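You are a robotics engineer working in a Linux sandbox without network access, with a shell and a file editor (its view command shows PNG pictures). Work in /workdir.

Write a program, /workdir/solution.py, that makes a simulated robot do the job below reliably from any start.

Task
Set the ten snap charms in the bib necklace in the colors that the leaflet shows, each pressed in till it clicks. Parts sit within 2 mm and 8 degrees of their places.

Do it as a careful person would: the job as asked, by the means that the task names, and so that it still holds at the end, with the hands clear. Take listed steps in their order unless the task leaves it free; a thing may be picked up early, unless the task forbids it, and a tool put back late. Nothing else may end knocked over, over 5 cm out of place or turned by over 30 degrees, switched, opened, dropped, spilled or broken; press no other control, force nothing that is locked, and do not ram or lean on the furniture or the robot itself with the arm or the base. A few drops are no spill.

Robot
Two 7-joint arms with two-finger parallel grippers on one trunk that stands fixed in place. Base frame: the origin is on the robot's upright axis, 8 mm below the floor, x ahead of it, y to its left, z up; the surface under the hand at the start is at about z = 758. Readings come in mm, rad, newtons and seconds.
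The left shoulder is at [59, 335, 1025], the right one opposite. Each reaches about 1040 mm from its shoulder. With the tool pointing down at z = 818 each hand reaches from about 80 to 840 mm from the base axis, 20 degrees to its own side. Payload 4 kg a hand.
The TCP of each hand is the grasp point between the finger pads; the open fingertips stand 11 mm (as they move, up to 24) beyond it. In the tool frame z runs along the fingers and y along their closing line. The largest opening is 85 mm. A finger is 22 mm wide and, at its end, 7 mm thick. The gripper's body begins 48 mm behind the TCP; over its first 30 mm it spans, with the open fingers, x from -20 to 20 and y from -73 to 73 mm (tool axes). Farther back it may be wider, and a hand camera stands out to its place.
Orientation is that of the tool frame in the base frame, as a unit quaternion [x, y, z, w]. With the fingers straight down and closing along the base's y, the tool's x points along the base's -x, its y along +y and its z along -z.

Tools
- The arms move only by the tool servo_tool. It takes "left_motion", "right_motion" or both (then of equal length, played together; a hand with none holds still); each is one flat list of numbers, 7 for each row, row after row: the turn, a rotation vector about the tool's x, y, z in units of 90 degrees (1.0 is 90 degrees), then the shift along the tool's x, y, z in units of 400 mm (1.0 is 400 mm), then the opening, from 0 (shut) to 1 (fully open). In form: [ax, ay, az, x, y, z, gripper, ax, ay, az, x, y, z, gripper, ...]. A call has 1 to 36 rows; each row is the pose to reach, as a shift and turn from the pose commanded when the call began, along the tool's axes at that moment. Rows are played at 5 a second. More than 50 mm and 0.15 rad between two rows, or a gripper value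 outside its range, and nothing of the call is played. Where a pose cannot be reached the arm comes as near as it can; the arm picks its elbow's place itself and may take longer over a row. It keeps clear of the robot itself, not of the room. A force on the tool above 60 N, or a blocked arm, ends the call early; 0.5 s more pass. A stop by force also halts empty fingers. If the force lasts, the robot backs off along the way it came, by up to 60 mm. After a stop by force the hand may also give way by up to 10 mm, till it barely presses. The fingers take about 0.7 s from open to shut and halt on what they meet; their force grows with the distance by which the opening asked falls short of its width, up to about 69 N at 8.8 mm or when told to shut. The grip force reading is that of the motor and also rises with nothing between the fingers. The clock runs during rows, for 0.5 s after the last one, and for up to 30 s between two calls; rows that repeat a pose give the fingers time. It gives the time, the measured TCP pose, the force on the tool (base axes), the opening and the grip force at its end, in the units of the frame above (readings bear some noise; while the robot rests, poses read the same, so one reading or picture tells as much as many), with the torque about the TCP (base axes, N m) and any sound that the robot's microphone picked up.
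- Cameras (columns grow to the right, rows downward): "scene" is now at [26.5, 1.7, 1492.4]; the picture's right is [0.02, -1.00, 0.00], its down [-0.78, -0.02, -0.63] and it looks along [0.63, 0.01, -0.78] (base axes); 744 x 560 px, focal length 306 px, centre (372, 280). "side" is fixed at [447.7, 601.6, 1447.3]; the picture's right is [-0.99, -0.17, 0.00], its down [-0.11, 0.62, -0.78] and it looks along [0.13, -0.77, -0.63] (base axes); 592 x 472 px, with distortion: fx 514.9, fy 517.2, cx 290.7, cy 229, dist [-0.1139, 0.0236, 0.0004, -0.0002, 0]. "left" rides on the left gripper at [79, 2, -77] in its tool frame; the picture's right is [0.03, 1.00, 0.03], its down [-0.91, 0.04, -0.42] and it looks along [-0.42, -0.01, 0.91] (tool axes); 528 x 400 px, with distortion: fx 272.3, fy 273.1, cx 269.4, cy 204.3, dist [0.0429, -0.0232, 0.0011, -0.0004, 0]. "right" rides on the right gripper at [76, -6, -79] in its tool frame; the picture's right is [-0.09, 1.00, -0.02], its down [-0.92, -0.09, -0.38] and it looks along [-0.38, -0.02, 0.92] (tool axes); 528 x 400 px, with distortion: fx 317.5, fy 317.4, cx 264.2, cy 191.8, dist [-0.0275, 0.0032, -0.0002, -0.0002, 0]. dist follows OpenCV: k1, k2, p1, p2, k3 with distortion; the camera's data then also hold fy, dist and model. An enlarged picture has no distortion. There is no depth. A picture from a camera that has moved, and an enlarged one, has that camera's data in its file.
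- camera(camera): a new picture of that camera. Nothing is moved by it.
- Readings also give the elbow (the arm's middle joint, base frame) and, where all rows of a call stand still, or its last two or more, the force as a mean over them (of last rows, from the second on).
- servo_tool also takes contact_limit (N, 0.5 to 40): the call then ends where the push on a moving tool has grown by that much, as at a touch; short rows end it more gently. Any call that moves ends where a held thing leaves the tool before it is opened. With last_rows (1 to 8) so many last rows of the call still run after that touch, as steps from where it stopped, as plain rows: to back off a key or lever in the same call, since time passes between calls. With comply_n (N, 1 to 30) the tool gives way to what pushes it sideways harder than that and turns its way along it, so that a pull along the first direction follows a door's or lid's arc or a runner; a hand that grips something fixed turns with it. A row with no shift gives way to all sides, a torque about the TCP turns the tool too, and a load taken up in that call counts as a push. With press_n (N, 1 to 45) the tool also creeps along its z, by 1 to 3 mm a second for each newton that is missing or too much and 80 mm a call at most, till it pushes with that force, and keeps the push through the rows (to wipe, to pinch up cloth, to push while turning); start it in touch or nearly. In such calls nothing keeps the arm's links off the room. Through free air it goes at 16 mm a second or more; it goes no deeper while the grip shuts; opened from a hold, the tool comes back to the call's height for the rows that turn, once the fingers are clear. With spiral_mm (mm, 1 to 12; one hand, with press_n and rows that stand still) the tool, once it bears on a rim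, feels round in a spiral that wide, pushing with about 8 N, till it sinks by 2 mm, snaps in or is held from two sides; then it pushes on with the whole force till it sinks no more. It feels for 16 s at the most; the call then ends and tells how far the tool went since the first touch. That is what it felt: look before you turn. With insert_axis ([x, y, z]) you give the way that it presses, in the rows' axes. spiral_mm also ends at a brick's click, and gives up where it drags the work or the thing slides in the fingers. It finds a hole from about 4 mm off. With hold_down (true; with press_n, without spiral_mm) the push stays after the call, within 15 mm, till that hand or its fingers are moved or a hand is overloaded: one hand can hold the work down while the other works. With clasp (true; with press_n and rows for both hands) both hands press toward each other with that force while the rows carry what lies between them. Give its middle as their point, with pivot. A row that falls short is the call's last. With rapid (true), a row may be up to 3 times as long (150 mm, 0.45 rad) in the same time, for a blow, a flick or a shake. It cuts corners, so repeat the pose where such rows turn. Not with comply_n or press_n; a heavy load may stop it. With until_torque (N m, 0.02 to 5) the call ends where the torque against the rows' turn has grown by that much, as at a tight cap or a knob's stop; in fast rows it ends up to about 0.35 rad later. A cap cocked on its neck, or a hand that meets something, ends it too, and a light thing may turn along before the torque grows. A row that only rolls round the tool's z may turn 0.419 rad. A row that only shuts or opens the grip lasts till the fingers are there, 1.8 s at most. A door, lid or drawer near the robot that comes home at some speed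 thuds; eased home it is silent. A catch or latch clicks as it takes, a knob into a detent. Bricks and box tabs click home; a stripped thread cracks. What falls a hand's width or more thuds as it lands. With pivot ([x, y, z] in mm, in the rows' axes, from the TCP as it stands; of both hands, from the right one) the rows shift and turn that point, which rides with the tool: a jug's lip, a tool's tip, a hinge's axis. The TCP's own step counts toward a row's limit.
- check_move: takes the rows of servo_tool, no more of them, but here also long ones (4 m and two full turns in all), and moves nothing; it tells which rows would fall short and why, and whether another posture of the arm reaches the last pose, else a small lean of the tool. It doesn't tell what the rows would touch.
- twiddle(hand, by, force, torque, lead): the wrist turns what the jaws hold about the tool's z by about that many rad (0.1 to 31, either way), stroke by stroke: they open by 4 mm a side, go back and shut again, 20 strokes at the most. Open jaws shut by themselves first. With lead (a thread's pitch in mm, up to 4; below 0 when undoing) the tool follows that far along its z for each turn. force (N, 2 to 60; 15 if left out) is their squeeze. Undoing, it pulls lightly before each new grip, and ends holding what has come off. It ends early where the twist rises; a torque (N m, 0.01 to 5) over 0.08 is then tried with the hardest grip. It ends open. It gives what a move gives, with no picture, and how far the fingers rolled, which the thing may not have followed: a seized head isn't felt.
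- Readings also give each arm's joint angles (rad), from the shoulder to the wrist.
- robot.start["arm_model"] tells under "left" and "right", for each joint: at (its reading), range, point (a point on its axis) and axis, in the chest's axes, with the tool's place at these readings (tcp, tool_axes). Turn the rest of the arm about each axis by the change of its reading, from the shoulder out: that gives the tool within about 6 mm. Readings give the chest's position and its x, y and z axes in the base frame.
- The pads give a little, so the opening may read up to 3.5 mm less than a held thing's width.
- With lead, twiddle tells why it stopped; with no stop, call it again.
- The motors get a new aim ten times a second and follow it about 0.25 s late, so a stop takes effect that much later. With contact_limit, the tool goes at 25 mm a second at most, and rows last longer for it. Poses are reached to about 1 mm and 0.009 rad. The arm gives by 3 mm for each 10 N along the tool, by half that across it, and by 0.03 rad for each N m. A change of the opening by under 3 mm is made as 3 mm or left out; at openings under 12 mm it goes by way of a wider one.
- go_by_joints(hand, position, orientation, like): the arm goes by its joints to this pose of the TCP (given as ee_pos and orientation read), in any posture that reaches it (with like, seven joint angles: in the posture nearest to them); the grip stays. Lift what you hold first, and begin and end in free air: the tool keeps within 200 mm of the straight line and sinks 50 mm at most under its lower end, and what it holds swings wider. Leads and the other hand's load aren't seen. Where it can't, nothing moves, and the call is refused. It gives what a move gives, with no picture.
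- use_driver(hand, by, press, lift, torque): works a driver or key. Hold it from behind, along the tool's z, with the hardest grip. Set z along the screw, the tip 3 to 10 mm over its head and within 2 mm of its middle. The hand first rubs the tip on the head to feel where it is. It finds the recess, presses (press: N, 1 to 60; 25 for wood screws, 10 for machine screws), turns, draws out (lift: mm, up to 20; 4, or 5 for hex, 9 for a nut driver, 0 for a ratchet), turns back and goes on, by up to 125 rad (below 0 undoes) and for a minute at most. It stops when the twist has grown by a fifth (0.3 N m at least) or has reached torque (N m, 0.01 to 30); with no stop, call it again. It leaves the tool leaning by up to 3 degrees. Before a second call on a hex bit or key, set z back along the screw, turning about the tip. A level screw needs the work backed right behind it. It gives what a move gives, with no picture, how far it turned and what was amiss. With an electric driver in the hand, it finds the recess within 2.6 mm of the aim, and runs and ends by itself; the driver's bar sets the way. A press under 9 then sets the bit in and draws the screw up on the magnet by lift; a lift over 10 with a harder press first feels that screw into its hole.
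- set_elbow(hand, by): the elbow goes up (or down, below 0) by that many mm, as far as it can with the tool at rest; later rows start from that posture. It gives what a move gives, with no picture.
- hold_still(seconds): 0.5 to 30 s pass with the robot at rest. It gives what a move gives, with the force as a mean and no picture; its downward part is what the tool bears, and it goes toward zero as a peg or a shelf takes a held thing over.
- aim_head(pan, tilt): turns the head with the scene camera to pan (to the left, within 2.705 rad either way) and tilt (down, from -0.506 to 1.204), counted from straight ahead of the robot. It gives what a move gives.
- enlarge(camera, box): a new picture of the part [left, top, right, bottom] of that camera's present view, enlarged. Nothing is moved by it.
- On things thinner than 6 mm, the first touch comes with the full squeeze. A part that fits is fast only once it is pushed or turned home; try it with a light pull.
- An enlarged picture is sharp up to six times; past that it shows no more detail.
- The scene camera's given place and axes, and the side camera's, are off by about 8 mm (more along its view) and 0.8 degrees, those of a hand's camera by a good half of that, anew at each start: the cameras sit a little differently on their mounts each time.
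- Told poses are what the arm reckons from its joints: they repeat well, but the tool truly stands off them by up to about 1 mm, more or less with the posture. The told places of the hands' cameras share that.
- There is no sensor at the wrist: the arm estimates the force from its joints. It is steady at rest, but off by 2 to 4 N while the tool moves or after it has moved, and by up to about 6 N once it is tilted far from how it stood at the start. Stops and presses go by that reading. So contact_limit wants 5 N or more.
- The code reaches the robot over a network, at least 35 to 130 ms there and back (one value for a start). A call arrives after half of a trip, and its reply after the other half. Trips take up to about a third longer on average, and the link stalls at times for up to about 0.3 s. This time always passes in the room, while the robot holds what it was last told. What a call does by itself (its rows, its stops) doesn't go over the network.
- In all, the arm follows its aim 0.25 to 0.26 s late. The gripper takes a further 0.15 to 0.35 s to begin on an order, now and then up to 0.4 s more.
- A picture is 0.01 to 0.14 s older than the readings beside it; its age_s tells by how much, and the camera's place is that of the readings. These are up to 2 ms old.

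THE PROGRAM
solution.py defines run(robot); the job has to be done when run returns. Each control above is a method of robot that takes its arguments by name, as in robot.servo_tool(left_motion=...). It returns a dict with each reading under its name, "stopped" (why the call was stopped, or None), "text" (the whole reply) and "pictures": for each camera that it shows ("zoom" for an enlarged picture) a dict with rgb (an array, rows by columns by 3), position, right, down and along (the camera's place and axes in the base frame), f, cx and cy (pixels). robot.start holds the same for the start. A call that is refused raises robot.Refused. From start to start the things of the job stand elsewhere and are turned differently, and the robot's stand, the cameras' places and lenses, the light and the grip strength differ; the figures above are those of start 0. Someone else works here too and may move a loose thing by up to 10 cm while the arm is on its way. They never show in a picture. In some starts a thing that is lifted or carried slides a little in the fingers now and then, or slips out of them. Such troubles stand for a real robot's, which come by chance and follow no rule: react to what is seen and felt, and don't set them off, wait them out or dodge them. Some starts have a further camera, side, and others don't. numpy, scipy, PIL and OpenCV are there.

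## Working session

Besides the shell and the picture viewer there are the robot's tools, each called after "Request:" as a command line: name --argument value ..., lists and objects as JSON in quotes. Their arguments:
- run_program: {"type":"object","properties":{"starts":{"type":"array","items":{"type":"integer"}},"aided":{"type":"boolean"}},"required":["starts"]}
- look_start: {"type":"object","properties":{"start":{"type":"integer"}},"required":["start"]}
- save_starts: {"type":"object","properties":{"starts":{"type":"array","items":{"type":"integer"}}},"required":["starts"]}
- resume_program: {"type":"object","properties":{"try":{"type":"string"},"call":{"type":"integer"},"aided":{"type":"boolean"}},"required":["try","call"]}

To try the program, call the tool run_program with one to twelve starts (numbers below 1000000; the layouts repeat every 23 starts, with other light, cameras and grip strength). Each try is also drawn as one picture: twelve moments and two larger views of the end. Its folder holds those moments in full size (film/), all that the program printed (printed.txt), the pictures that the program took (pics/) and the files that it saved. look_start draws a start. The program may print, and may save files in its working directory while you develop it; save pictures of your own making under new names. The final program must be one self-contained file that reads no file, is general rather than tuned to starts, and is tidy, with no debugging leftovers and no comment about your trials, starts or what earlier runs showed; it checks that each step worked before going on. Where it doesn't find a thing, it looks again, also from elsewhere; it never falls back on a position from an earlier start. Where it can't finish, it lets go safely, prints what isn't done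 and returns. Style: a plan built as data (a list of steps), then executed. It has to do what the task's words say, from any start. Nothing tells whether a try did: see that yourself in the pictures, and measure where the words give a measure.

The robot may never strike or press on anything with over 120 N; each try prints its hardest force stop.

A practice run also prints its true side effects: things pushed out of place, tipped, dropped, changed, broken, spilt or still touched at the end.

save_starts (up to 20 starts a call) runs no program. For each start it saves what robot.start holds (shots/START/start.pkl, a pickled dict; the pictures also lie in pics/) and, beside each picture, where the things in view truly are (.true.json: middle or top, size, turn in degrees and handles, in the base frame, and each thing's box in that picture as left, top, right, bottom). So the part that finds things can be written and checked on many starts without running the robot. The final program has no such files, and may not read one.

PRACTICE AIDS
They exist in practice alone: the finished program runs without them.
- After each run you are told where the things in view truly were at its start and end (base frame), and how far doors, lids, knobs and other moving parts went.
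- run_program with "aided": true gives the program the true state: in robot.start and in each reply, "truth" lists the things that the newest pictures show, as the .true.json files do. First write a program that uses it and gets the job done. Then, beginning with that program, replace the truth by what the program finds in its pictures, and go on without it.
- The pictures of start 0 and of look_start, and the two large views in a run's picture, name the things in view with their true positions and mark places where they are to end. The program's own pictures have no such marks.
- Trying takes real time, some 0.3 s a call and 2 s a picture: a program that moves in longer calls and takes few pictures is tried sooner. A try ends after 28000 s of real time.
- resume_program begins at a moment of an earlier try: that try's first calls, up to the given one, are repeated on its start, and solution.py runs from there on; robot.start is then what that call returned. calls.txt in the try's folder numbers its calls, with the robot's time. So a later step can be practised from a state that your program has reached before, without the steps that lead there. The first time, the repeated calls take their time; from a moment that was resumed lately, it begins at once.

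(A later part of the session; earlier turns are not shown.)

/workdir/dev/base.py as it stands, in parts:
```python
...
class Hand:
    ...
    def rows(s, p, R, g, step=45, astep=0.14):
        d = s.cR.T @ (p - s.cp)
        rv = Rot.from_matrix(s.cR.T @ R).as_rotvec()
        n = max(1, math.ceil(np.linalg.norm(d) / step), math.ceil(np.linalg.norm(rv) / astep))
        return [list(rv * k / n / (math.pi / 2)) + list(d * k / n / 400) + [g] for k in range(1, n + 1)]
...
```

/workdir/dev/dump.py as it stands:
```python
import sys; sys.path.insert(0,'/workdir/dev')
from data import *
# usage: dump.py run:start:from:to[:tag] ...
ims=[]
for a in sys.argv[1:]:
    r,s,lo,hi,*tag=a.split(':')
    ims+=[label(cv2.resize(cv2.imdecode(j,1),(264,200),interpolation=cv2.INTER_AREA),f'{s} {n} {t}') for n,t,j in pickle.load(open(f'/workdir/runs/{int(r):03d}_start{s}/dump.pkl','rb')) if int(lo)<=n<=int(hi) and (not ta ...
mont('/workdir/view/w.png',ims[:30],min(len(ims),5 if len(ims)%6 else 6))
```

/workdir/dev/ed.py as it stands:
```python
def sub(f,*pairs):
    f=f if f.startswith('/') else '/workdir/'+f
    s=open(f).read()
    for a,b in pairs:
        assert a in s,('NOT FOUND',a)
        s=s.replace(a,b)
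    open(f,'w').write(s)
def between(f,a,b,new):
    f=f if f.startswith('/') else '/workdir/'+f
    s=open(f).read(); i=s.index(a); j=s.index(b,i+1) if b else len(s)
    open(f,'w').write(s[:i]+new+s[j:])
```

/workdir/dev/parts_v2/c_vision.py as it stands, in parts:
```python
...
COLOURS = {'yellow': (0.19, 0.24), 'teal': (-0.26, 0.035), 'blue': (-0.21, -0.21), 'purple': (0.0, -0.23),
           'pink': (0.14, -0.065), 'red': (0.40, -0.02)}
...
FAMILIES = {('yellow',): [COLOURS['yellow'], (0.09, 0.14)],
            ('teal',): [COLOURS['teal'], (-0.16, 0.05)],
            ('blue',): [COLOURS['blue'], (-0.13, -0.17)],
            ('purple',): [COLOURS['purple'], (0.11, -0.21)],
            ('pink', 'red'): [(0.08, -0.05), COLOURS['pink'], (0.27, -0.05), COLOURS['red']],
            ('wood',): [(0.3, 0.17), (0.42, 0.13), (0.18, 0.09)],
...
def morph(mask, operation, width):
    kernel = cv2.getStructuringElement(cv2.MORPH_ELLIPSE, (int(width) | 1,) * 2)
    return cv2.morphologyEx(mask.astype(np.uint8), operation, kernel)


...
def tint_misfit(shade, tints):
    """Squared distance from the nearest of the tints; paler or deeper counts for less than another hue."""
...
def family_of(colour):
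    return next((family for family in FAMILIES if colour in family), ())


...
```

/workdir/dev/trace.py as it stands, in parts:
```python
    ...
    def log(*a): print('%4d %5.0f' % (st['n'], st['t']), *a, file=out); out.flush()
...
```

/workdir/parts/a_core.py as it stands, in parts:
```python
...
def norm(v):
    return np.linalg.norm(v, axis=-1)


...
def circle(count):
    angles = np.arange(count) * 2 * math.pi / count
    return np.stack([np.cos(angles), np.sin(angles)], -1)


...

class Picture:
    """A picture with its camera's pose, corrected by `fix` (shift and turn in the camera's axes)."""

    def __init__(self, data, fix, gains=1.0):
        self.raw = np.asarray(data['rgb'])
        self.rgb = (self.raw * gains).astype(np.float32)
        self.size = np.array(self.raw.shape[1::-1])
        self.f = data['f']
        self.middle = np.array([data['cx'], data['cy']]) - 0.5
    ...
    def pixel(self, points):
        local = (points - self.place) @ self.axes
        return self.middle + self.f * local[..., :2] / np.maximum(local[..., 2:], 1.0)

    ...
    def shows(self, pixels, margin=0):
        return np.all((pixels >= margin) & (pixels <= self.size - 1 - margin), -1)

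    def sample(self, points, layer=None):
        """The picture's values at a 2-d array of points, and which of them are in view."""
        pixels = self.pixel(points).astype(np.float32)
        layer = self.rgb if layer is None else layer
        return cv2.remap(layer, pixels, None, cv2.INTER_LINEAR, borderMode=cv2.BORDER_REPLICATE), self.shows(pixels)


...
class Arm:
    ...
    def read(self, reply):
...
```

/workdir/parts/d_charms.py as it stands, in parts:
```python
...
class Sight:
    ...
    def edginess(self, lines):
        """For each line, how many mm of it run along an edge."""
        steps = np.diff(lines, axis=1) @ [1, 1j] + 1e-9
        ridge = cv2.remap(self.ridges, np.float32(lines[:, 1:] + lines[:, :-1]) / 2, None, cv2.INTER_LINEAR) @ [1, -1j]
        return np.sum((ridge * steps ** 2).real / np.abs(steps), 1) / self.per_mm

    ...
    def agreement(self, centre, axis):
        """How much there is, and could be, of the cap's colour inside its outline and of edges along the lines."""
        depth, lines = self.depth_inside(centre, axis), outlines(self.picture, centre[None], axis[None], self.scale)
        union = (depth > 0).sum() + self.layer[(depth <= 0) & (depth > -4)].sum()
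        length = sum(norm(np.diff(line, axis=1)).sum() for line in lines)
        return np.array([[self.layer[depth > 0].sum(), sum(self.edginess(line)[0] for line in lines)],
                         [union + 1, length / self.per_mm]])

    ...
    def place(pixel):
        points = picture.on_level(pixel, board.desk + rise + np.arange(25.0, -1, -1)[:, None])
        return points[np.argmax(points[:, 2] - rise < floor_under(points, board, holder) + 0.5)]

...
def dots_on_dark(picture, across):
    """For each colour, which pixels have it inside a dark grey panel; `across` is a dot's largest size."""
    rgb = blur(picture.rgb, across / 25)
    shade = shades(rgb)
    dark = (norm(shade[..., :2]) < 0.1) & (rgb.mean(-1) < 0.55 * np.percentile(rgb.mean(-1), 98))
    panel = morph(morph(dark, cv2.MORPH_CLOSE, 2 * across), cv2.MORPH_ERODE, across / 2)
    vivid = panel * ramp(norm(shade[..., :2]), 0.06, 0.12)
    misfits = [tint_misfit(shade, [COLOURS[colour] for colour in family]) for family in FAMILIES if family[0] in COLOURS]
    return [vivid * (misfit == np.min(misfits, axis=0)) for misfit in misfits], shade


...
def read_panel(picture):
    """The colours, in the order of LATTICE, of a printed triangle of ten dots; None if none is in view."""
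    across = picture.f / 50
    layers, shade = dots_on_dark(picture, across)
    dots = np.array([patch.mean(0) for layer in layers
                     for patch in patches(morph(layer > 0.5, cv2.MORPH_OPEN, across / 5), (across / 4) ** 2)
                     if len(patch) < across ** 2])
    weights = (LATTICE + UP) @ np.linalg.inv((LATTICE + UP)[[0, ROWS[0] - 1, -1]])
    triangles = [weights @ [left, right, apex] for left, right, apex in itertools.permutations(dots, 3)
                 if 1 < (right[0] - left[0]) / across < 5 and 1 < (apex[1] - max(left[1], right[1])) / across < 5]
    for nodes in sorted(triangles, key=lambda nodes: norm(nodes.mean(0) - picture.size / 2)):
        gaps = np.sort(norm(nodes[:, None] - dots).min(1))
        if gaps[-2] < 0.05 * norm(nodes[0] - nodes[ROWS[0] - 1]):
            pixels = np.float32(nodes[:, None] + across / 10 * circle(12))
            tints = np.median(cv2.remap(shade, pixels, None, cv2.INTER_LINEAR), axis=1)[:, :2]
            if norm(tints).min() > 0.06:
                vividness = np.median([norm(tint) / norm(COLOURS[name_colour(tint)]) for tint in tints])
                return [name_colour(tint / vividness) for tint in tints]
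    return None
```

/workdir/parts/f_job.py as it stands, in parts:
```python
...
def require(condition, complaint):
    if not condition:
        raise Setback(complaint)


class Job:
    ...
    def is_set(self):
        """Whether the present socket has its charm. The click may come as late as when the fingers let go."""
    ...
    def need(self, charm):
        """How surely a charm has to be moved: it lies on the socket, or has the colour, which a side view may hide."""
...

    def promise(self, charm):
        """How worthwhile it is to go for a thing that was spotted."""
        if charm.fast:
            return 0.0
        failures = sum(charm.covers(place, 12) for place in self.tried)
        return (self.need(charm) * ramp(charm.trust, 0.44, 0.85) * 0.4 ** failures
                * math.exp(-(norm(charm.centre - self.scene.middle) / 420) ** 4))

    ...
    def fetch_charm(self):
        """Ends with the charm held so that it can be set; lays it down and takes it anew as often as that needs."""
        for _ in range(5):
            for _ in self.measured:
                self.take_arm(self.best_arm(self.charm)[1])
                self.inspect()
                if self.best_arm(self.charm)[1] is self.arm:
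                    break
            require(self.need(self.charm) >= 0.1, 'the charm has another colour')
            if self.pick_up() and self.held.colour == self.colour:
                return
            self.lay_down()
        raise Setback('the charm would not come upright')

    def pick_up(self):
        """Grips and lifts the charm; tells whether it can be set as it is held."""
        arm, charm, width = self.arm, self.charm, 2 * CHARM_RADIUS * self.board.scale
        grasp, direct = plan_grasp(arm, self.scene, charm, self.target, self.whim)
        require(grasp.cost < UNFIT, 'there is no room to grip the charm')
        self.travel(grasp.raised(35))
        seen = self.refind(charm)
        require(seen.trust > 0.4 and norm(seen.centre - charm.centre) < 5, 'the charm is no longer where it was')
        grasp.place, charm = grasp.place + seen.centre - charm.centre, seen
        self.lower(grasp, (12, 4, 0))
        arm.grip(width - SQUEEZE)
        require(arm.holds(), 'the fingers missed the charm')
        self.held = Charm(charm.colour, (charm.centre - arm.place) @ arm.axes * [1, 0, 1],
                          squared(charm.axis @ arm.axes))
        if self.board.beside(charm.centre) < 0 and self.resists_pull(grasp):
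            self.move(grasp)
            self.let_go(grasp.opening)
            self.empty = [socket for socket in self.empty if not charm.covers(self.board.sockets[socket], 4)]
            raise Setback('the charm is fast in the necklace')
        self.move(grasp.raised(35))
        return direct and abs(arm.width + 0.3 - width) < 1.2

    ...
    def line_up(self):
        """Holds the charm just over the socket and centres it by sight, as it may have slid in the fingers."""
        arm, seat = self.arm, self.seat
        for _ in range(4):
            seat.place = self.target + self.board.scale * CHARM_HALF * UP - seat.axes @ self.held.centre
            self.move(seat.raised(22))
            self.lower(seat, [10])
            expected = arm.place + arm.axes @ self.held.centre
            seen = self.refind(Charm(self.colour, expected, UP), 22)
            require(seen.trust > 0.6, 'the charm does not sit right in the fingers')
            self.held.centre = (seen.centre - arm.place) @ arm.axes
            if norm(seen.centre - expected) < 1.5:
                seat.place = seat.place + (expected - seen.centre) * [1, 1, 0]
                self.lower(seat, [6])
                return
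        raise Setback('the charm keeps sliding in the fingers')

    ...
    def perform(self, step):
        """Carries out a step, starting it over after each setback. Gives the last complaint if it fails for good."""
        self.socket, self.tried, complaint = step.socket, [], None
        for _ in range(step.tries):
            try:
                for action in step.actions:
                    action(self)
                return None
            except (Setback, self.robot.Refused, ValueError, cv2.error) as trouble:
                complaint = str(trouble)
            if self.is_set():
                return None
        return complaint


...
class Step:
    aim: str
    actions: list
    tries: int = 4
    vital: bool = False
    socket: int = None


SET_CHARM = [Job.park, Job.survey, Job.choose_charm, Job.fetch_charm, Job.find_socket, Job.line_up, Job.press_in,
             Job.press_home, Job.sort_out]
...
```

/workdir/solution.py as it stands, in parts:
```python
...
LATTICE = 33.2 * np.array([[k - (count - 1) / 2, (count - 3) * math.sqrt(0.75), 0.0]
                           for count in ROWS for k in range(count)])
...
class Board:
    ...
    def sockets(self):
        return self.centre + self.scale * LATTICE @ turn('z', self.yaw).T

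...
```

View /workdir/view/w.png

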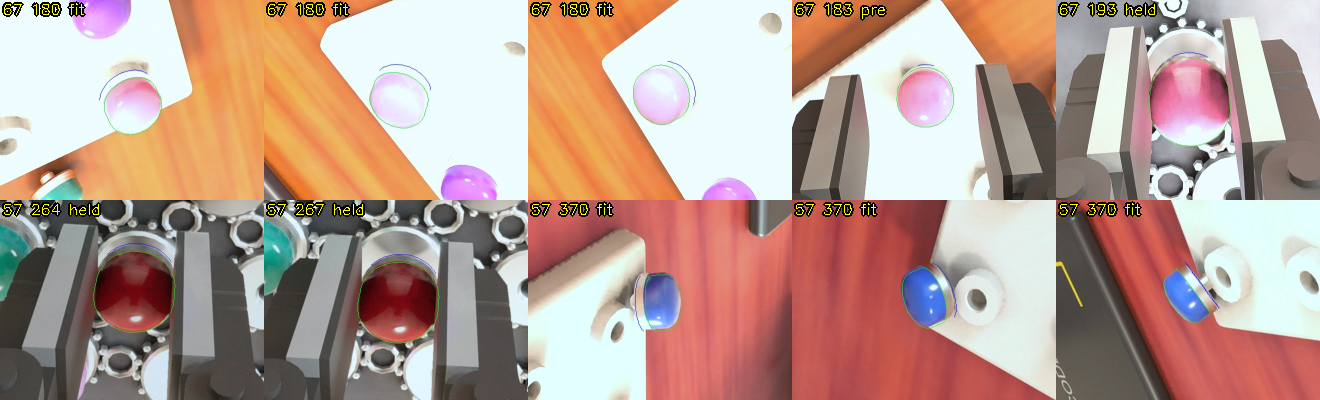

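```bash
cd /workdir && sed -n '/^ 2[5-7][0-9] /p' runs/029_start57/log.txt | cut -c1-170; sed -n 110,300p parts/c_vision.py
```

```text
 250   441 refind [-2.2 -1.   0.1] 0.69 err [-4.1 -0.2  1.9] T31
 253   445   lower 0 [0.2 0.5 0.4]
 255   448 held True [-8.7  0.  19.7] lam 8 w -0.6
 255   448 seat cost 8.2 lean 8 yaw -58 side 0 open 23
 263   458   lower 10 [ 0.4 -0.4 -0.2]
 264   458 refind [ 1.2 -1.6 -1.3] 0.66 err [-1.2  1.6  2.5] T0
 266   460   lower 10 [-0.4 -0.1 -0.1]
 267   460 refind [-0.4  0.1  0.2] 0.67 err [-0.5  1.8  2.1] T1
 268   461   lower 6 [ 0.7  0.  -0.1]
 271   466   HEARD snap
 272   467 push True 2.3/0.3:6/1 2.1/0.3:13/1 1.2/0.5:18/0 1.2/0.6:2/4
 274   470 STEP set the charm in socket 7 pink
 279   478   joints right
        self.sums = (np.cumsum(layer, axis=1) - layer / 2).astype(np.float32)

    def inside(self, outlines):
        ahead = np.roll(outlines, -1, axis=1)
        middle, rise = ((outlines + ahead) / 2).astype(np.float32), (ahead - outlines)[..., 1]
        sense = np.sign(np.sum(middle[..., 0] * rise, 1))
        return sense * np.sum(rise * cv2.remap(self.sums, middle, None, cv2.INTER_LINEAR,
                                               borderMode=cv2.BORDER_REPLICATE), 1)


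def climb(score, starts, steps, rounds):
    """Hill-climbs from each start; gives the ends and their scores, best first."""
    now = np.array(starts, float)
    moves = np.vstack([np.zeros(len(steps)), np.diag(steps), -np.diag(steps)])
    size, every = np.ones(len(now)), np.arange(len(now))
    for _ in range(rounds):
        tries = now[:, None] + size[:, None, None] * moves
        values = score(tries.reshape(-1, len(steps))).reshape(len(now), -1)
        gains = np.maximum(values - values[:, :1], 0)
        blend = now + size[:, None] * (gains / np.maximum(gains.max(1, keepdims=True), 1e-12)) @ moves
        tries, values = np.concatenate([tries, blend[:, None]], 1), np.column_stack([values, score(blend)])
        best = values.argmax(1)
        now, size = tries[every, best], np.where(best == 0, size / 2, size)
    order = np.argsort(-values.max(1))
    return now[order], values.max(1)[order]


# ---------------------------------------------------------------- the board and the holder

def find_board(picture, centre, half, scale, yaws):
    """The grey rectangle with the necklace's figure on it, to about a centimetre; None if there is none."""
    points = grid(centre, half, 3)
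    rgb, seen = picture.sample(points, blur(picture.rgb, 0.7))
    grey = np.clip(rgb.mean(-1), 0, 255)
    felt = (seen & (norm(shades(rgb)[..., :2]) < 0.14) & (grey < 0.75 * np.percentile(grey, 99))
            & (grey < 1.25 * morph(grey, cv2.MORPH_OPEN, 9))).astype(np.float32)
    patch = grid(np.zeros(3), 180, 3) / scale
    edge = box_distance(patch[..., :2] - BOARD_MIDDLE, BOARD_HALF)
    chain = np.where(patch[..., 1] > 35, np.abs(norm((patch[..., :2] - [0, 53]) / [63, 53]) - 1) * 58, 99)
    metal = np.minimum(norm(patch[..., None, :] - LATTICE).min(-1) - 12, chain - 4)
    parts = ((edge < -4) & (metal > 5), 1.0), (metal < 0, -0.5), ((edge > 8) & (edge < 25), -0.5)
    figure = sum(weight * part / part.sum() for part, weight in parts).astype(np.float32)
    best, found = 0.35, None
    for yaw in yaws:
        spin = cv2.getRotationMatrix2D((len(figure) // 2,) * 2, -yaw, 1)
        match = cv2.filter2D(felt, -1, cv2.warpAffine(figure, spin, figure.shape), borderType=cv2.BORDER_CONSTANT)
        _, value, _, (column, row) = cv2.minMaxLoc(match)
        if value > best:
            best, found = value, Board(points[row, column], float(yaw), scale)
    return found


def spot_sockets(picture, board, half=110):
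    """Middles of the empty sockets in view (bright discs with a dark hole), on the board's level."""
    step = 0.4
    points = grid(board.holes.mean(0), half, step)
    grey, seen = picture.sample(points, np.log(blur(picture.rgb.mean(-1), 0.6) + 25))
    matt = cv2.morphologyEx(grey, cv2.MORPH_OPEN, cv2.getStructuringElement(cv2.MORPH_ELLIPSE, (7, 7)))
    radius = norm(grid(np.zeros(3), 12.8 * board.scale, step)) / board.scale
    disc = np.interp(radius, [2.2, 3.4, 10.0, 11.4], [-1.0, 1.0, 1.0, 0.4]).astype(np.float32)
    match = np.nan_to_num(cv2.matchTemplate(matt, disc, cv2.TM_CCOEFF_NORMED, mask=np.float32(radius < 12.8)),
                          posinf=0, neginf=0)
    match = np.pad(match, len(disc) // 2) * morph(seen, cv2.MORPH_ERODE, len(disc) - 4)
    peaks = (match > 0.68) & (match == cv2.dilate(match, np.ones(disc.shape, np.uint8)))
    found = []
    for row, column in np.argwhere(peaks):
        lines = match[row, column - 1:column + 2], match[row - 1:row + 2, column]
        shift = [(after - before) / (2 * (2 * top - before - after) + 1e-9) for before, top, after in lines]
        if min(line.min() for line in lines) > 0:
            found.append(points[row, column] + step * np.append(shift, 0))
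    return np.reshape(found, (-1, 3))


def name_sockets(spots, board, empty, within):
    """{socket number: spot} for the shift of the board, up to `within`, that explains most spots."""
    gaps = spots[:, None] - board.holes[empty]
    named = {}
    for shift in sorted(gaps[norm(gaps) < within], key=norm):
        pairs = {empty[k]: spots[i] for i, k in np.argwhere(norm(gaps - shift) < 12)}
        if len(pairs) > len(named):
            named = pairs
    return named


def settle_board(board, named):
    """The board, shifted and turned onto the named sockets."""
    def moved(x):
        return Board(board.centre + [x[0], x[1], 0], board.yaw + x[2], board.scale)

    def misses(x):
        return np.append((moved(x).holes[list(named)] - list(named.values())).ravel(), 0.05 * x[2])

    return moved(least_squares(misses, np.zeros(3), loss='soft_l1', f_scale=0.4).x)


def calibrate(sightings, board, doubt, board_known):
    """From (picture, points or socket numbers, pixels): the camera's error on its mount, and the board.

    `doubt` is the likely size of that error. Each picture's place may also be off by a little of its own.
    """
    def placed(x):
        return board if board_known else Board(board.centre + x[6:9], board.yaw + x[9], board.scale + x[10] / 100)

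    def misses(x):
        holes, rows = placed(x).holes, []
        for (picture, numbers, pixels), own in zip(sightings, x[11:].reshape(-1, 3)):
            picture.correct(x[:6] * doubt)
            points = holes[numbers] + 0.4 * own
            rows.append((picture.on_level(pixels, points[0, 2]) - points)[:, :2].ravel() / 0.15)
        return np.concatenate(rows + [x[:6], x[6:11] / 100, x[11:]])

    fit = least_squares(misses, np.zeros(11 + 3 * len(sightings)))
    fit = least_squares(misses, fit.x, loss='soft_l1', f_scale=2)
    return fit.x[:6] * doubt, placed(fit.x), float(np.sqrt(np.mean(fit.fun ** 2)))


def find_holder(picture, centre, half, board):
    """The white plate beside the board that the charms came on; None if there is none."""
    shade = shades(blur(picture.rgb, 0.7))
    felt = shades(typical(picture, grid(board.centre, 130, 5), board.beside(grid(board.centre, 130, 5)) < 0))
    white = ramp(norm(shade[..., :2]), 0.16, 0.06) * (shade[..., 2] > felt[2])
    points = grid(np.append(centre[:2], board.desk + PLATE_HEIGHT), half, 1)
    top, seen = picture.sample(points, white)
    plate = np.minimum(top, picture.sample(points - PLATE_HEIGHT * UP, white)[0]) * seen * (board.beside(points) > 0)
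    evidence = Evidence(2 * plate - 0.8)
    corners = np.array([[1, 1], [-1, 1], [-1, -1], [1, -1], [1, 1]])
    rim = np.concatenate([np.linspace(a, b, 40, endpoint=False) for a, b in zip(corners, corners[1:])])

    def score(x):
        flat = (rim[:, 0] * x[:, 3:4] + 1j * rim[:, 1] * x[:, 4:5]) * np.exp(1j * np.radians(x[:, 2:3]))
        return evidence.inside(x[:, None, :2] + np.stack([flat.real, flat.imag], -1))

    solid = morph(morph(plate > 0.5, cv2.MORPH_CLOSE, 9), cv2.MORPH_OPEN, 9)
    found = []
    for outline in cv2.findContours(solid, cv2.RETR_EXTERNAL, cv2.CHAIN_APPROX_SIMPLE)[0]:
        middle, sides, yaw = cv2.minAreaRect(outline)
        if 150 < max(sides) < 270 and 60 < min(sides) < 140:
            start = [*middle, yaw + 90 * (sides[1] > sides[0]), max(sides) / 2, min(sides) / 2]
            (x,), (value,) = climb(score, [start], [2, 2, 2, 2, 2], 40)
            if value > 2 * x[3] * x[4] and 1.7 < x[3] / x[4] < 3.1:
                found.append(Holder(points[0, 0] + [x[0], x[1], 0], x[2], x[3:]))
    return min(found, key=lambda holder: norm(holder.centre - board.centre), default=None)
```

```bash
cd /workdir && sed -n '/^ 24[0-9] /p' runs/029_start57/log.txt | cut -c1-170; python dev/dump.py 29:57:245:251; python - <<'E'
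import glob,re,numpy as np
np.set_printoptions(precision=1,suppress=True)
v=lambda s:np.array(s.split(),float)
A=[]
for f in sorted(glob.glob('runs/02[379]*/log.txt')):
    L=open(f).read().split('\n'); rows={}
    if '027_start26' in f: continue
    for i,l in enumerate(L):
        m=re.search(r'refind \[(.*?)\] (\S+) err \[(.*?)\]',l)
        if m and 'grasp' in L[i-1] and float(m[2])>0.4 and np.linalg.norm(v(m[3]))<8: rows.setdefault(L[i-1].split()[3],[]).append(np.r_[v(m[3])-v(m[1]),v(m[3]),float(m[2])])
    for r in rows.values():
        r=np.array(r)
        if len(r)>3: med=np.median((r[:,:3]+r[:,3:6])/2,0); A+=list(r-np.r_[med,med,0])
A=np.array(A)
for n,e in(('fit',A[:,:3]),('refind',A[:,3:6]),('half',(A[:,:3]+A[:,3:6])/2)):
    print(n,len(e),np.percentile(np.hypot(e[:,0],e[:,1]),[50,90,99,100]),np.percentile(abs(e[:,2]),[50,90,99,100]))
E
```

```text
 244   426 fit right 2 red [586.6 -73.7 781.6] tilt 31 az -158 tr 0.83 tint 0.40 -0.03 err [-1.6  0.7  2. ] T31
 247   434 fit right 3 red [586.3 -73.6 781.4] tilt 31 az -158 tr 0.84 tint 0.38 -0.03 err [-1.8  0.8  1.8] T31
 247   434 grasp right True cost 3.6 lean 38 yaw 25 side 2 open 27 [-8.   0.  19.5] clear [ 4.8 16.8]
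fit 264 [0.4 0.8 1.2 1.6] [0.2 0.8 1.4 2.4]
refind 264 [0.4 0.8 1.5 2.6] [0.2 0.8 1.4 2.4]
half 264 [0.4 0.7 1.1 1.5] [0.2 0.8 1.4 2.4]
```

View /workdir/view/w.png

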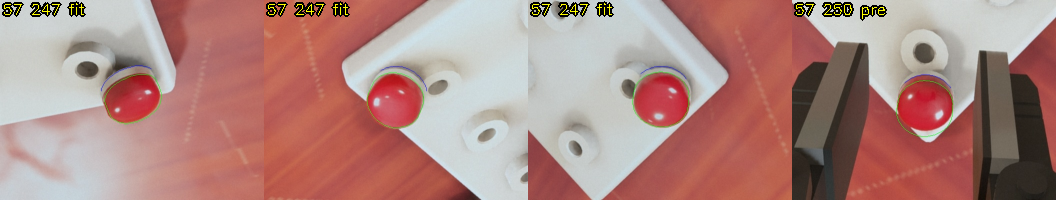

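```bash
cd /workdir && python - <<'E'
import sys; sys.path.insert(0,'dev')
from ed import *
sub('parts/d_charms.py',('''    misfits = [tint_misfit(shade, [COLOURS[colour] for colour in family]) for family in FAMILIES if family[0] in COLOURS]
''','''    misfits = [tint_misfit(shade, map(COLOURS.get, family)) for family in FAMILIES if family[0] in COLOURS]
'''),
('''        length = sum(norm(np.diff(line, axis=1)).sum() for line in lines)
''','''        unburnt = np.float32(morph(self.picture.raw.min(-1) < 235, cv2.MORPH_DILATE, self.per_mm))
        length = sum(np.sum(norm(np.diff(line, axis=1)) * read_at(unburnt, line[:, 1:])) for line in lines)
'''),
('''cv2.remap(self.ridges, np.float32(lines[:, 1:] + lines[:, :-1]) / 2, None, cv2.INTER_LINEAR)''','''read_at(self.ridges, (lines[:, 1:] + lines[:, :-1]) / 2)'''),
('''            pixels = np.float32(nodes[:, None] + across / 10 * circle(12))
            tints = np.median(cv2.remap(shade, pixels, None, cv2.INTER_LINEAR), axis=1)[:, :2]
''','''            tints = np.median(read_at(shade, nodes[:, None] + across / 10 * circle(12)), axis=1)[:, :2]
'''))
sub('parts/a_core.py',('''class Picture:''','''def read_at(layer, pixels, border=cv2.BORDER_CONSTANT):
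    """A layer's values at a 2-d array of pixels."""
    return cv2.remap(layer, np.float32(pixels), None, cv2.INTER_LINEAR, borderMode=border)


class Picture:'''),
('''        pixels = self.pixel(points).astype(np.float32)
        layer = self.rgb if layer is None else layer
        return cv2.remap(layer, pixels, None, cv2.INTER_LINEAR, borderMode=cv2.BORDER_REPLICATE), self.shows(pixels)
''','''        pixels = self.pixel(points)
        return read_at(self.rgb if layer is None else layer, pixels, cv2.BORDER_REPLICATE), self.shows(pixels)
'''))
sub('parts/c_vision.py',('''((outlines + ahead) / 2).astype(np.float32)''','''(outlines + ahead) / 2'''),
('''cv2.remap(self.sums, middle, None, cv2.INTER_LINEAR,
                                               borderMode=cv2.BORDER_REPLICATE), 1)''','''read_at(self.sums, middle, cv2.BORDER_REPLICATE), 1)'''))
F='parts/f_job.py'
sub(F,('''        grasp.place, charm = grasp.place + seen.centre - charm.centre, seen
''','''        shift = (seen.centre - charm.centre) / 2
        grasp.place, charm.centre = grasp.place + shift, charm.centre + shift
'''),
("require(seen.trust > 0.6, 'the charm does not sit","require(seen.trust > 0.5, 'the charm does not sit"),
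('''    def promise(self, charm):''','''    def suits(self, charm):
        """Whether to set the charm. After vain tries a colour that is easily mistaken will do: the click decides."""
        return charm.colour in (family_of(self.colour) if len(self.tried) > 3 else [self.colour])

    def promise(self, charm):'''),
('''            require(self.need(self.charm) >= 0.1, 'the charm has another colour')
            if self.pick_up() and self.held.colour == self.colour:
''','''            require(self.suits(self.charm) or self.need(self.charm) >= 0.1, 'the charm has another colour')
            if self.pick_up() and self.suits(self.held):
'''),
('''        self.socket, self.tried, complaint = step.socket, [], None
        for _ in range(step.tries):
            try:
''','''        self.socket, self.tried, complaint = step.socket, [], None
        for _ in range(step.tries):
            if self.is_set():
                return None
            try:
'''),
('''                complaint = str(trouble)
            if self.is_set():
                return None
        return complaint
''','''                complaint = str(trouble)
        return None if self.is_set() else complaint
'''))
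between(F,'SET_CHARM = ',None,'''LOOK = [Job.park, Job.survey]
SET_CHARM = [Job.choose_charm, Job.fetch_charm, Job.find_socket, Job.line_up, Job.press_in, Job.press_home,
             Job.sort_out]
# Row by row, as in the leaflet. The second round only takes up sockets that the first had to leave empty.
SETTING = [Step(f'set the charm in socket {socket + 1}', LOOK + SET_CHARM, tries=tries, socket=socket)
           for tries in (10, 5) for socket in range(len(LATTICE))]
PLAN = [
    Step('read the leaflet', LOOK + [Job.read_leaflet], vital=True),
    Step('measure the necklace', LOOK + [Job.calibrate_hands], vital=True),
    Step('match the cameras', LOOK + [Job.calibrate_head], vital=True),
    *SETTING,
    Step('clear the hands and check the necklace', LOOK + [Job.check_necklace]),
]


def run(robot):
    job = Job(robot)
    complaints = {step.aim: 'not begun' for step in PLAN}
    for step in PLAN:
        complaints[step.aim] = job.perform(step)
        if complaints[step.aim] and step.vital:
            job.perform(Step('clear the hands', [Job.park]))
            break
    undone = [f'{aim} ({complaint})' for aim, complaint in complaints.items() if complaint]
    print('Not done: ' + '; '.join(undone) if undone else 'All ten charms have clicked into their sockets.')
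''')
sub(F,('tries: int = 4','tries: int = 6'))
E
cat > dev/inject.py <<'E'

# development: drop charms on purpose
_play = Arm.play
_inj = dict(left=6, rng=None, job=None)
_init = Job.__init__
def _i(self, robot): _init(self, robot); _inj.update(job=self, rng=np.random.default_rng(int(abs(robot.start['left_ee_pos'][0]) * 10)))
Job.__init__ = _i
def _p(self, shift, spin=np.zeros(3), step=45.0, wait=1, **o):
    j, rng = _inj['job'], _inj['rng']
    if j.held and step == 30 and _inj['left'] and rng.random() < (0.2 if norm(shift) > 30 else 0.08):
        _inj['left'] -= 1; f = rng.random(); op = self.opening
        _play(self, shift * f, spin * f, step, 0)
        self.opening = self.width + 3; _play(self, np.zeros(3), wait=3); self.opening = op; _play(self, np.zeros(3), wait=3)
        print('DROP at', self.place, 'height', self.place[2] - j.scene.desk - 30)
    else:
        _play(self, shift, spin, step, wait, **o)
Arm.play = _p
E
dev/mk.sh; cat parts/*.py dev/inject.py dev/trace.py > solution.py; N=3 python dev/t_fit.py 029_start67 | tail -5
```

```text
1699 solution.py
29/67:178  pink pink T0 tilt 0 trust 0.71 col 0.46 edge 1.04 [-1.1 -0.5  0.8]
29/67:180  pink pink T0 tilt 0 trust 0.72 col 0.46 edge 1.10 [-1.1 -0.4  0.8]
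0 12 err [-0.8 -0.1  0.4] [0.2 0.3 0.5] dtilt 0.0 col/edge pct [ 45.6  46.1  62.8 104.4 107.7 119.8] famchg 0
31 2 err [-1.  -0.1  0.6] [0.  0.1 0.2] dtilt 0.4 col/edge pct [ 85.4  85.5  85.6 123.5 123.5 123.9] famchg 0
time 0.7
```

Request:
run_program --starts '[69,70,78,87,91,80]' --aided true

```text
start 69: the program ran to its end; ended at 1682 s after 991 calls; force stops 0; side effects: none; picture: runs/030_start69/film.png
truly, at the start (base frame, mm): necklace board middle [593.0, -128.0, 770.0], turned 61.0 degrees; snap charm middle [607.0, 83.0, 780.0], turned -94.0 degrees; snap charm middle [684.0, 163.0, 765.0], turned -30.0 degrees; snap charm middle [670.0, 204.0, 765.0], turned 166.0 degrees; snap charm middle [755.0, 75.0, 765.0], turned -29.0 degrees; snap charm middle [667.0, 63.0, 778.0], turned 138.0 degrees; snap charm middle [569.0, 86.0, 780.0], turned -94.0 degrees; snap charm middle [697.0, 93.0, 778.0], turned -9.0 degrees; snap charm middle [727.0, 168.0, 765.0], turned -172.0 degrees; snap charm middle [727.0, 37.0, 765.0], turned 38.0 degrees; snap charm middle [644.0, 97.0, 778.0], turned 14.0 degrees; charm holder middle [646.0, 100.0, 767.0], turned -94.0 degrees
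truly, at the end (base frame, mm): necklace board middle [592.0, -129.0, 770.0], turned 61.0 degrees; snap charm middle [558.0, -164.0, 786.0], turned -147.0 degrees; snap charm middle [573.0, -136.0, 786.0], turned -29.0 degrees; snap charm middle [588.0, -109.0, 786.0], turned -73.0 degrees; snap charm middle [837.0, 43.0, 765.0], turned -173.0 degrees; snap charm middle [589.0, -163.0, 786.0], turned 79.0 degrees; snap charm middle [604.0, -136.0, 786.0], turned -163.0 degrees; snap charm middle [619.0, -108.0, 786.0], turned -51.0 degrees; snap charm middle [621.0, -162.0, 786.0], turned 151.0 degrees; snap charm middle [636.0, -135.0, 786.0], turned 98.0 degrees; snap charm middle [652.0, -162.0, 786.0], turned -60.0 degrees; bracelet sleeve middle [561.0, -632.0, 764.0], turned -98.0 degrees; order slip middle [671.0, 454.0, 758.0], turned -98.0 degrees; sold stamp middle [520.0, -737.0, 794.0], turned -98.0 degrees
truly, parts that move: label printer print button slides from 0 (shut) to 2 (open) mm: -0 at the start, -0 to -0 on the way, -0 at the end; label printer power button slides from 0 (shut) to 2 (open) mm: -0 at the start, -0 to -0 on the way, -0 at the end; label printer lid turns from 0 (shut) to 100 (open) degrees: -0 at the start, -0 to -0 on the way, -0 at the end; seal embosser handle turns from 0 (shut) to 18 (open) degrees: -0 at the start, -0 to -0 on the way, -0 at the end; code scanner power button slides from 0 (shut) to 2 (open) mm: -0 at the start, -0 to -0 on the way, -0 at the end
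DROP at [639.7 131.5 865.5] height 77.76256223165365
DROP at [580.9 -31.9 879.5] height 91.76256223165365
DROP at [611.9 166.3 826.2] height 38.46256223165369
DROP at [754.7  75.3 808.4] height 20.662562231653624
DROP at [568.1  85.7 831.2] height 43.46256223165369
DROP at [564.5  -0.6 844.6] height 56.86256223165367
Not done: set the charm in socket 4 (no charm is where one was seen)

start 70: the program ran to its end; ended at 1160 s after 713 calls; force stops 0; side effects: none; picture: runs/030_start70/film.png
truly, at the start (base frame, mm): necklace board middle [554.0, -118.0, 761.0], turned -84.0 degrees; snap charm middle [631.0, 99.0, 770.0], turned -87.0 degrees; snap charm middle [656.0, 234.0, 755.0], turned -10.0 degrees; snap charm middle [675.0, 84.0, 768.0], turned -27.0 degrees; snap charm middle [637.0, 192.0, 755.0], turned -13.0 degrees; snap charm middle [531.0, 106.0, 768.0], turned -162.0 degrees; snap charm middle [499.0, 72.0, 768.0], turned 61.0 degrees; snap charm middle [506.0, 131.0, 770.0], turned -87.0 degrees; snap charm middle [590.0, 176.0, 755.0], turned -106.0 degrees; snap charm middle [547.0, 134.0, 770.0], turned -87.0 degrees; snap charm middle [643.0, 61.0, 755.0], turned 175.0 degrees; order slip middle [552.0, 467.0, 748.0], turned -91.0 degrees; hang tag middle [676.0, 444.0, 748.0], turned -86.0 degrees; flower brooch middle [549.0, 577.0, 752.0], turned 179.0 degrees; eyelet press lever middle [826.0, 540.0, 1002.0], turned to -0.0 degrees (shut 0.0, open 50.0); charm holder middle [589.0, 116.0, 757.0], turned -87.0 degrees
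truly, at the end (base frame, mm): necklace board middle [554.0, -118.0, 761.0], turned -84.0 degrees; snap charm middle [563.0, -64.0, 779.0], turned -82.0 degrees; snap charm middle [570.0, -134.0, 779.0], turned 130.0 degrees; snap charm middle [567.0, -99.0, 779.0], turned 36.0 degrees; snap charm middle [574.0, -168.0, 779.0], turned -57.0 degrees; snap charm middle [535.0, -85.0, 779.0], turned -102.0 degrees; snap charm middle [538.0, -119.0, 779.0], turned -38.0 degrees; snap charm middle [542.0, -154.0, 779.0], turned -147.0 degrees; snap charm middle [510.0, -140.0, 779.0], turned 145.0 degrees; snap charm middle [507.0, -105.0, 779.0], turned -39.0 degrees; snap charm middle [479.0, -125.0, 779.0], turned -138.0 degrees; order slip middle [552.0, 467.0, 748.0], turned -91.0 degrees; flower brooch middle [549.0, 577.0, 752.0], turned 179.0 degrees; bracelet sleeve middle [575.0, -624.0, 754.0], turned -91.0 degrees
truly, parts that move: eyelet press lever turns from 0 (shut) to 50 (open) degrees: -0 at the start, -0 to -0 on the way, -0 at the end; label printer print button slides from 0 (shut) to 2 (open) mm: -0 at the start, -0 to -0 on the way, -0 at the end; label printer power button slides from 0 (shut) to 2 (open) mm: -0 at the start, -0 to -0 on the way, -0 at the end; seal embosser handle turns from 0 (shut) to 18 (open) degrees: -0 at the start, -0 to -0 on the way, -0 at the end; label printer lid turns from 0 (shut) to 100 (open) degrees: -0 at the start, -0 to -0 on the way, -0 at the end; code scanner power button slides from 0 (shut) to 2 (open) mm: -0 at the start, -0 to -0 on the way, -0 at the end
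DROP at [591.9  -0.1 838.4] height 60.89699794301771
DROP at [655.2 233.6 786.8] height 9.296997943017686
DROP at [ 423.5 -338.8  805.5] height 27.996997943017732
DROP at [578.7  54.4 832.5] height 54.99699794301773
DROP at [578.   50.  845.2] height 67.69699794301778
DROP at [592.   20.3 789. ] height 11.496997943017732
All ten charms have clicked into their sockets.

start 78: the program ran to its end; ended at 1683 s after 976 calls; force stops 0; side effects: none; picture: runs/030_start78/film.png
truly, at the start (base frame, mm): necklace board middle [617.0, -178.0, 760.0], turned -112.0 degrees; snap charm middle [602.0, 142.0, 755.0], turned 66.0 degrees; snap charm middle [698.0, 63.0, 767.0], turned -95.0 degrees; snap charm middle [575.0, 76.0, 767.0], turned 126.0 degrees; snap charm middle [692.0, 190.0, 755.0], turned -176.0 degrees; snap charm middle [604.0, 61.0, 768.0], turned -85.0 degrees; snap charm middle [623.0, 99.0, 767.0], turned 169.0 degrees; snap charm middle [562.0, 194.0, 756.0], turned -4.0 degrees; snap charm middle [681.0, 154.0, 755.0], turned 47.0 degrees; snap charm middle [776.0, 168.0, 755.0], turned -48.0 degrees; snap charm middle [643.0, 64.0, 768.0], turned -85.0 degrees; charm holder middle [641.0, 85.0, 756.0], turned -85.0 degrees; order slip middle [573.0, 430.0, 747.0], turned -85.0 degrees; hang tag middle [699.0, 420.0, 747.0], turned -80.0 degrees; leaflet middle [899.0, -248.0, 941.0], turned -85.0 degrees; flower brooch middle [559.0, 539.0, 751.0], turned -175.0 degrees
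truly, at the end (base frame, mm): necklace board middle [617.0, -178.0, 760.0], turned -112.0 degrees; snap charm middle [611.0, -231.0, 778.0], turned 139.0 degrees; snap charm middle [637.0, -167.0, 778.0], turned -66.0 degrees; snap charm middle [624.0, -199.0, 778.0], turned 75.0 degrees; snap charm middle [650.0, -135.0, 778.0], turned 118.0 degrees; snap charm middle [590.0, -204.0, 778.0], turned -91.0 degrees; snap charm middle [603.0, -172.0, 778.0], turned 33.0 degrees; snap charm middle [616.0, -140.0, 778.0], turned 131.0 degrees; snap charm middle [582.0, -145.0, 778.0], turned -2.0 degrees; snap charm middle [569.0, -177.0, 778.0], turned -99.0 degrees; snap charm middle [548.0, -149.0, 778.0], turned -91.0 degrees; order slip middle [573.0, 430.0, 747.0], turned -85.0 degrees; flower brooch middle [559.0, 539.0, 751.0], turned -175.0 degrees; bead bracelet middle [571.0, 641.0, 753.0]
truly, parts that move: label printer print button slides from 0 (shut) to 2 (open) mm: -0 at the start, -0 to -0 on the way, -0 at the end; label printer power button slides from 0 (shut) to 2 (open) mm: -0 at the start, -0 to -0 on the way, -0 at the end; label printer lid turns from 0 (shut) to 100 (open) degrees: -0 at the start, -0 to -0 on the way, -0 at the end; seal embosser handle turns from 0 (shut) to 18 (open) degrees: -0 at the start, -0 to -0 on the way, -0 at the end; code scanner power button slides from 0 (shut) to 2 (open) mm: -0 at the start, -0 to -0 on the way, -0 at the end
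DROP at [ 606.4 -149.9  878. ] height 101.14742293291204
DROP at [581.7 -77.4 839.4] height 62.54742293291201
DROP at [ 602.4 -171.1  811.1] height 34.24742293291206
DROP at [ 602.8 -171.7  859.9] height 83.04742293291201
DROP at [ 589.8 -154.   875.9] height 99.04742293291201
DROP at [ 601.1 -153.4  804.6] height 27.74742293291206
All ten charms have clicked into their sockets.

start 87: the program ran to its end; ended at 1052 s after 663 calls; force stops 0; side effects: none; picture: runs/030_start87/film.png
truly, at the start (base frame, mm): necklace board middle [601.0, 72.0, 757.0], turned -81.0 degrees; snap charm middle [545.0, 212.0, 763.0], turned -73.0 degrees; snap charm middle [586.0, 351.0, 751.0], turned 163.0 degrees; snap charm middle [595.0, 312.0, 752.0], turned -149.0 degrees; snap charm middle [496.0, 245.0, 763.0], turned -73.0 degrees; snap charm middle [637.0, 191.0, 751.0], turned 117.0 degrees; snap charm middle [510.0, 202.0, 763.0], turned -73.0 degrees; snap charm middle [657.0, 366.0, 751.0], turned -74.0 degrees; snap charm middle [514.0, 343.0, 751.0], turned 20.0 degrees; snap charm middle [701.0, 298.0, 751.0], turned -155.0 degrees; snap charm middle [581.0, 223.0, 763.0], turned -73.0 degrees; charm holder middle [574.0, 245.0, 751.0], turned -73.0 degrees; order slip middle [503.0, 596.0, 743.0], turned -81.0 degrees; code scanner power button middle [880.0, 364.0, 1008.0], slid to -0.0 (shut 0.0, open 2.0); hang tag middle [629.0, 596.0, 743.0], turned -76.0 degrees; eyelet press lever middle [759.0, 719.0, 998.0], turned to -0.0 degrees (shut 0.0, open 50.0)
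truly, at the end (base frame, mm): necklace board middle [600.0, 72.0, 757.0], turned -81.0 degrees; snap charm middle [607.0, 126.0, 775.0], turned -121.0 degrees; snap charm middle [612.0, 91.0, 775.0], turned 80.0 degrees; snap charm middle [617.0, 57.0, 775.0], turned -96.0 degrees; snap charm middle [623.0, 22.0, 775.0], turned -66.0 degrees; snap charm middle [590.0, 35.0, 775.0], turned -174.0 degrees; snap charm middle [585.0, 69.0, 775.0], turned -156.0 degrees; snap charm middle [579.0, 104.0, 775.0], turned -101.0 degrees; snap charm middle [557.0, 47.0, 775.0], turned 174.0 degrees; snap charm middle [552.0, 82.0, 775.0], turned -163.0 degrees; snap charm middle [525.0, 60.0, 775.0], turned -120.0 degrees; order slip middle [503.0, 596.0, 743.0], turned -81.0 degrees; charm holder middle [574.0, 245.0, 751.0], turned -73.0 degrees; flower brooch middle [480.0, 703.0, 748.0], turned -171.0 degrees
truly, parts that move: code scanner power button slides from 0 (shut) to 2 (open) mm: -0 at the start, -0 to -0 on the way, -0 at the end; eyelet press lever turns from 0 (shut) to 50 (open) degrees: -0 at the start, -0 to -0 on the way, -0 at the end; label printer power button slides from 0 (shut) to 2 (open) mm: -0 at the start, -0 to -0 on the way, -0 at the end; label printer print button slides from 0 (shut) to 2 (open) mm: -0 at the start, -0 to -0 on the way, -0 at the end; label printer lid turns from 0 (shut) to 100 (open) degrees: -0 at the start, -0 to -0 on the way, -0 at the end; seal embosser handle turns from 0 (shut) to 18 (open) degrees: -0 at the start, -0 to -0 on the way, -0 at the end
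DROP at [495.3 243.7 836.4] height 63.52419674025714
DROP at [594.6 314.2 774.7] height 1.8241967402572072
DROP at [569.4 344.4 819.7] height 46.82419674025721
DROP at [ 550.7 -127.   771. ] height -1.8758032597428382
DROP at [ 550.7 -127.   771. ] height -1.8758032597428382
DROP at [686.1 283.5 810.7] height 37.82419674025721
All ten charms have clicked into their sockets.

start 91: the program ran to its end; ended at 1187 s after 726 calls; force stops 0; side effects: none; picture: runs/030_start91/film.png
truly, at the start (base frame, mm): necklace board middle [651.0, -158.0, 754.0], turned 24.0 degrees; snap charm middle [614.0, 170.0, 749.0], turned -70.0 degrees; snap charm middle [773.0, 46.0, 749.0], turned -84.0 degrees; snap charm middle [685.0, 152.0, 749.0], turned -136.0 degrees; snap charm middle [644.0, 134.0, 749.0], turned -93.0 degrees; snap charm middle [613.0, 24.0, 760.0], turned 54.0 degrees; snap charm middle [625.0, 104.0, 760.0], turned -176.0 degrees; snap charm middle [766.0, 131.0, 750.0], turned 48.0 degrees; snap charm middle [598.0, 53.0, 760.0], turned 160.0 degrees; snap charm middle [715.0, 17.0, 750.0], turned -179.0 degrees; snap charm middle [666.0, 25.0, 760.0], turned 89.0 degrees; charm holder middle [663.0, 67.0, 750.0], turned -82.0 degrees; order slip middle [569.0, 411.0, 742.0], turned -81.0 degrees; hang tag middle [696.0, 410.0, 742.0], turned -76.0 degrees; code scanner power button middle [944.0, 175.0, 1006.0], slid to -0.0 (shut 0.0, open 2.0); flower brooch middle [547.0, 519.0, 746.0], turned -171.0 degrees
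truly, at the end (base frame, mm): necklace board middle [651.0, -158.0, 754.0], turned 24.0 degrees; snap charm middle [602.0, -166.0, 770.0], turned -87.0 degrees; snap charm middle [661.0, -139.0, 770.0], turned 104.0 degrees; snap charm middle [631.0, -152.0, 770.0], turned 126.0 degrees; snap charm middle [690.0, -126.0, 770.0], turned -133.0 degrees; snap charm middle [628.0, -184.0, 770.0], turned 31.0 degrees; snap charm middle [658.0, -171.0, 770.0], turned 117.0 degrees; snap charm middle [687.0, -158.0, 770.0], turned 103.0 degrees; snap charm middle [654.0, -203.0, 770.0], turned 51.0 degrees; snap charm middle [684.0, -190.0, 770.0], turned 8.0 degrees; snap charm middle [681.0, -222.0, 770.0], turned -12.0 degrees; flower brooch middle [547.0, 519.0, 746.0], turned -171.0 degrees; order slip middle [569.0, 411.0, 742.0], turned -81.0 degrees; bead bracelet middle [552.0, 621.0, 747.0]; gift box lid middle [677.0, 534.0, 768.0], turned -168.0 degrees
truly, parts that move: code scanner power button slides from 0 (shut) to 2 (open) mm: -0 at the start, -0 to -0 on the way, -0 at the end; label printer power button slides from 0 (shut) to 2 (open) mm: -0 at the start, -0 to -0 on the way, -0 at the end; label printer print button slides from 0 (shut) to 2 (open) mm: -0 at the start, -0 to -0 on the way, -0 at the end; seal embosser handle turns from 0 (shut) to 18 (open) degrees: -0 at the start, -0 to -0 on the way, -0 at the end; label printer lid turns from 0 (shut) to 100 (open) degrees: -0 at the start, -0 to -0 on the way, -0 at the end
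DROP at [615.5 -83.1 834.1] height 62.72583088711883
DROP at [ 568.9 -162.2  871. ] height 99.62583088711881
DROP at [ 630.  -150.8  832.5] height 61.12583088711881
DROP at [710.6   3.9 808.7] height 37.325830887118855
DROP at [660.  260.1 803.7] height 32.325830887118855
DROP at [652.6 204.6 811.8] height 40.425830887118764
All ten charms have clicked into their sockets.

start 80: the program ran to its end; ended at 1719 s after 974 calls; force stops 0; side effects: none; picture: runs/030_start80/film.png
truly, at the start (base frame, mm): necklace board middle [590.0, -276.0, 771.0], turned -95.0 degrees; snap charm middle [673.0, 39.0, 766.0], turned 171.0 degrees; snap charm middle [622.0, -117.0, 766.0], turned -10.0 degrees; snap charm middle [604.0, -46.0, 778.0], turned 149.0 degrees; snap charm middle [727.0, -91.0, 778.0], turned 78.0 degrees; snap charm middle [746.0, 13.0, 766.0], turned -28.0 degrees; snap charm middle [589.0, -74.0, 778.0], turned 5.0 degrees; snap charm middle [749.0, -133.0, 778.0], turned -116.0 degrees; snap charm middle [767.0, -67.0, 778.0], turned 30.0 degrees; snap charm middle [666.0, -71.0, 778.0], turned -142.0 degrees; snap charm middle [674.0, -128.0, 766.0], turned -123.0 degrees; bead bracelet middle [752.0, 485.0, 764.0]; flower brooch middle [713.0, 391.0, 763.0], turned -12.0 degrees
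truly, at the end (base frame, mm): necklace board middle [592.0, -276.0, 771.0], turned -95.0 degrees; snap charm middle [602.0, -328.0, 788.0], turned 127.0 degrees; snap charm middle [585.0, -293.0, 787.0], turned -116.0 degrees; snap charm middle [607.0, -261.0, 788.0], turned 78.0 degrees; snap charm middle [610.0, -227.0, 788.0], turned 8.0 degrees; snap charm middle [574.0, -309.0, 788.0], turned -86.0 degrees; snap charm middle [577.0, -275.0, 789.0], turned -85.0 degrees; snap charm middle [579.0, -242.0, 788.0], turned -107.0 degrees; snap charm middle [546.0, -290.0, 788.0], turned -7.0 degrees; snap charm middle [549.0, -256.0, 788.0], turned -124.0 degrees; snap charm middle [518.0, -270.0, 788.0], turned -73.0 degrees
truly, parts that move: label printer print button slides from 0 (shut) to 2 (open) mm: -0 at the start, -0 to -0 on the way, -0 at the end; label printer power button slides from 0 (shut) to 2 (open) mm: -0 at the start, -0 to -0 on the way, -0 at the end; code scanner power button slides from 0 (shut) to 2 (open) mm: -0 at the start, -0 to -0 on the way, -0 at the end; seal embosser handle turns from 0 (shut) to 18 (open) degrees: -0 at the start, -0 to -0 on the way, -0 at the end; label printer lid turns from 0 (shut) to 100 (open) degrees: -0 at the start, -0 to -0 on the way, -0 at the end
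DROP at [ 564.  -234.3  869.7] height 80.74870856061273
DROP at [ 631.2 -152.5  850.3] height 61.348708560612636
DROP at [ 596.1 -289.8  838.6] height 49.648708560612704
DROP at [ 603.8 -259.2  814.2] height 25.248708560612727
DROP at [ 586.9 -308.7  846.4] height 57.44870856061266
DROP at [606.   -5.6 819.7] height 30.748708560612727
Not done: set the charm in socket 3 (the arm fell short of a pose)
```

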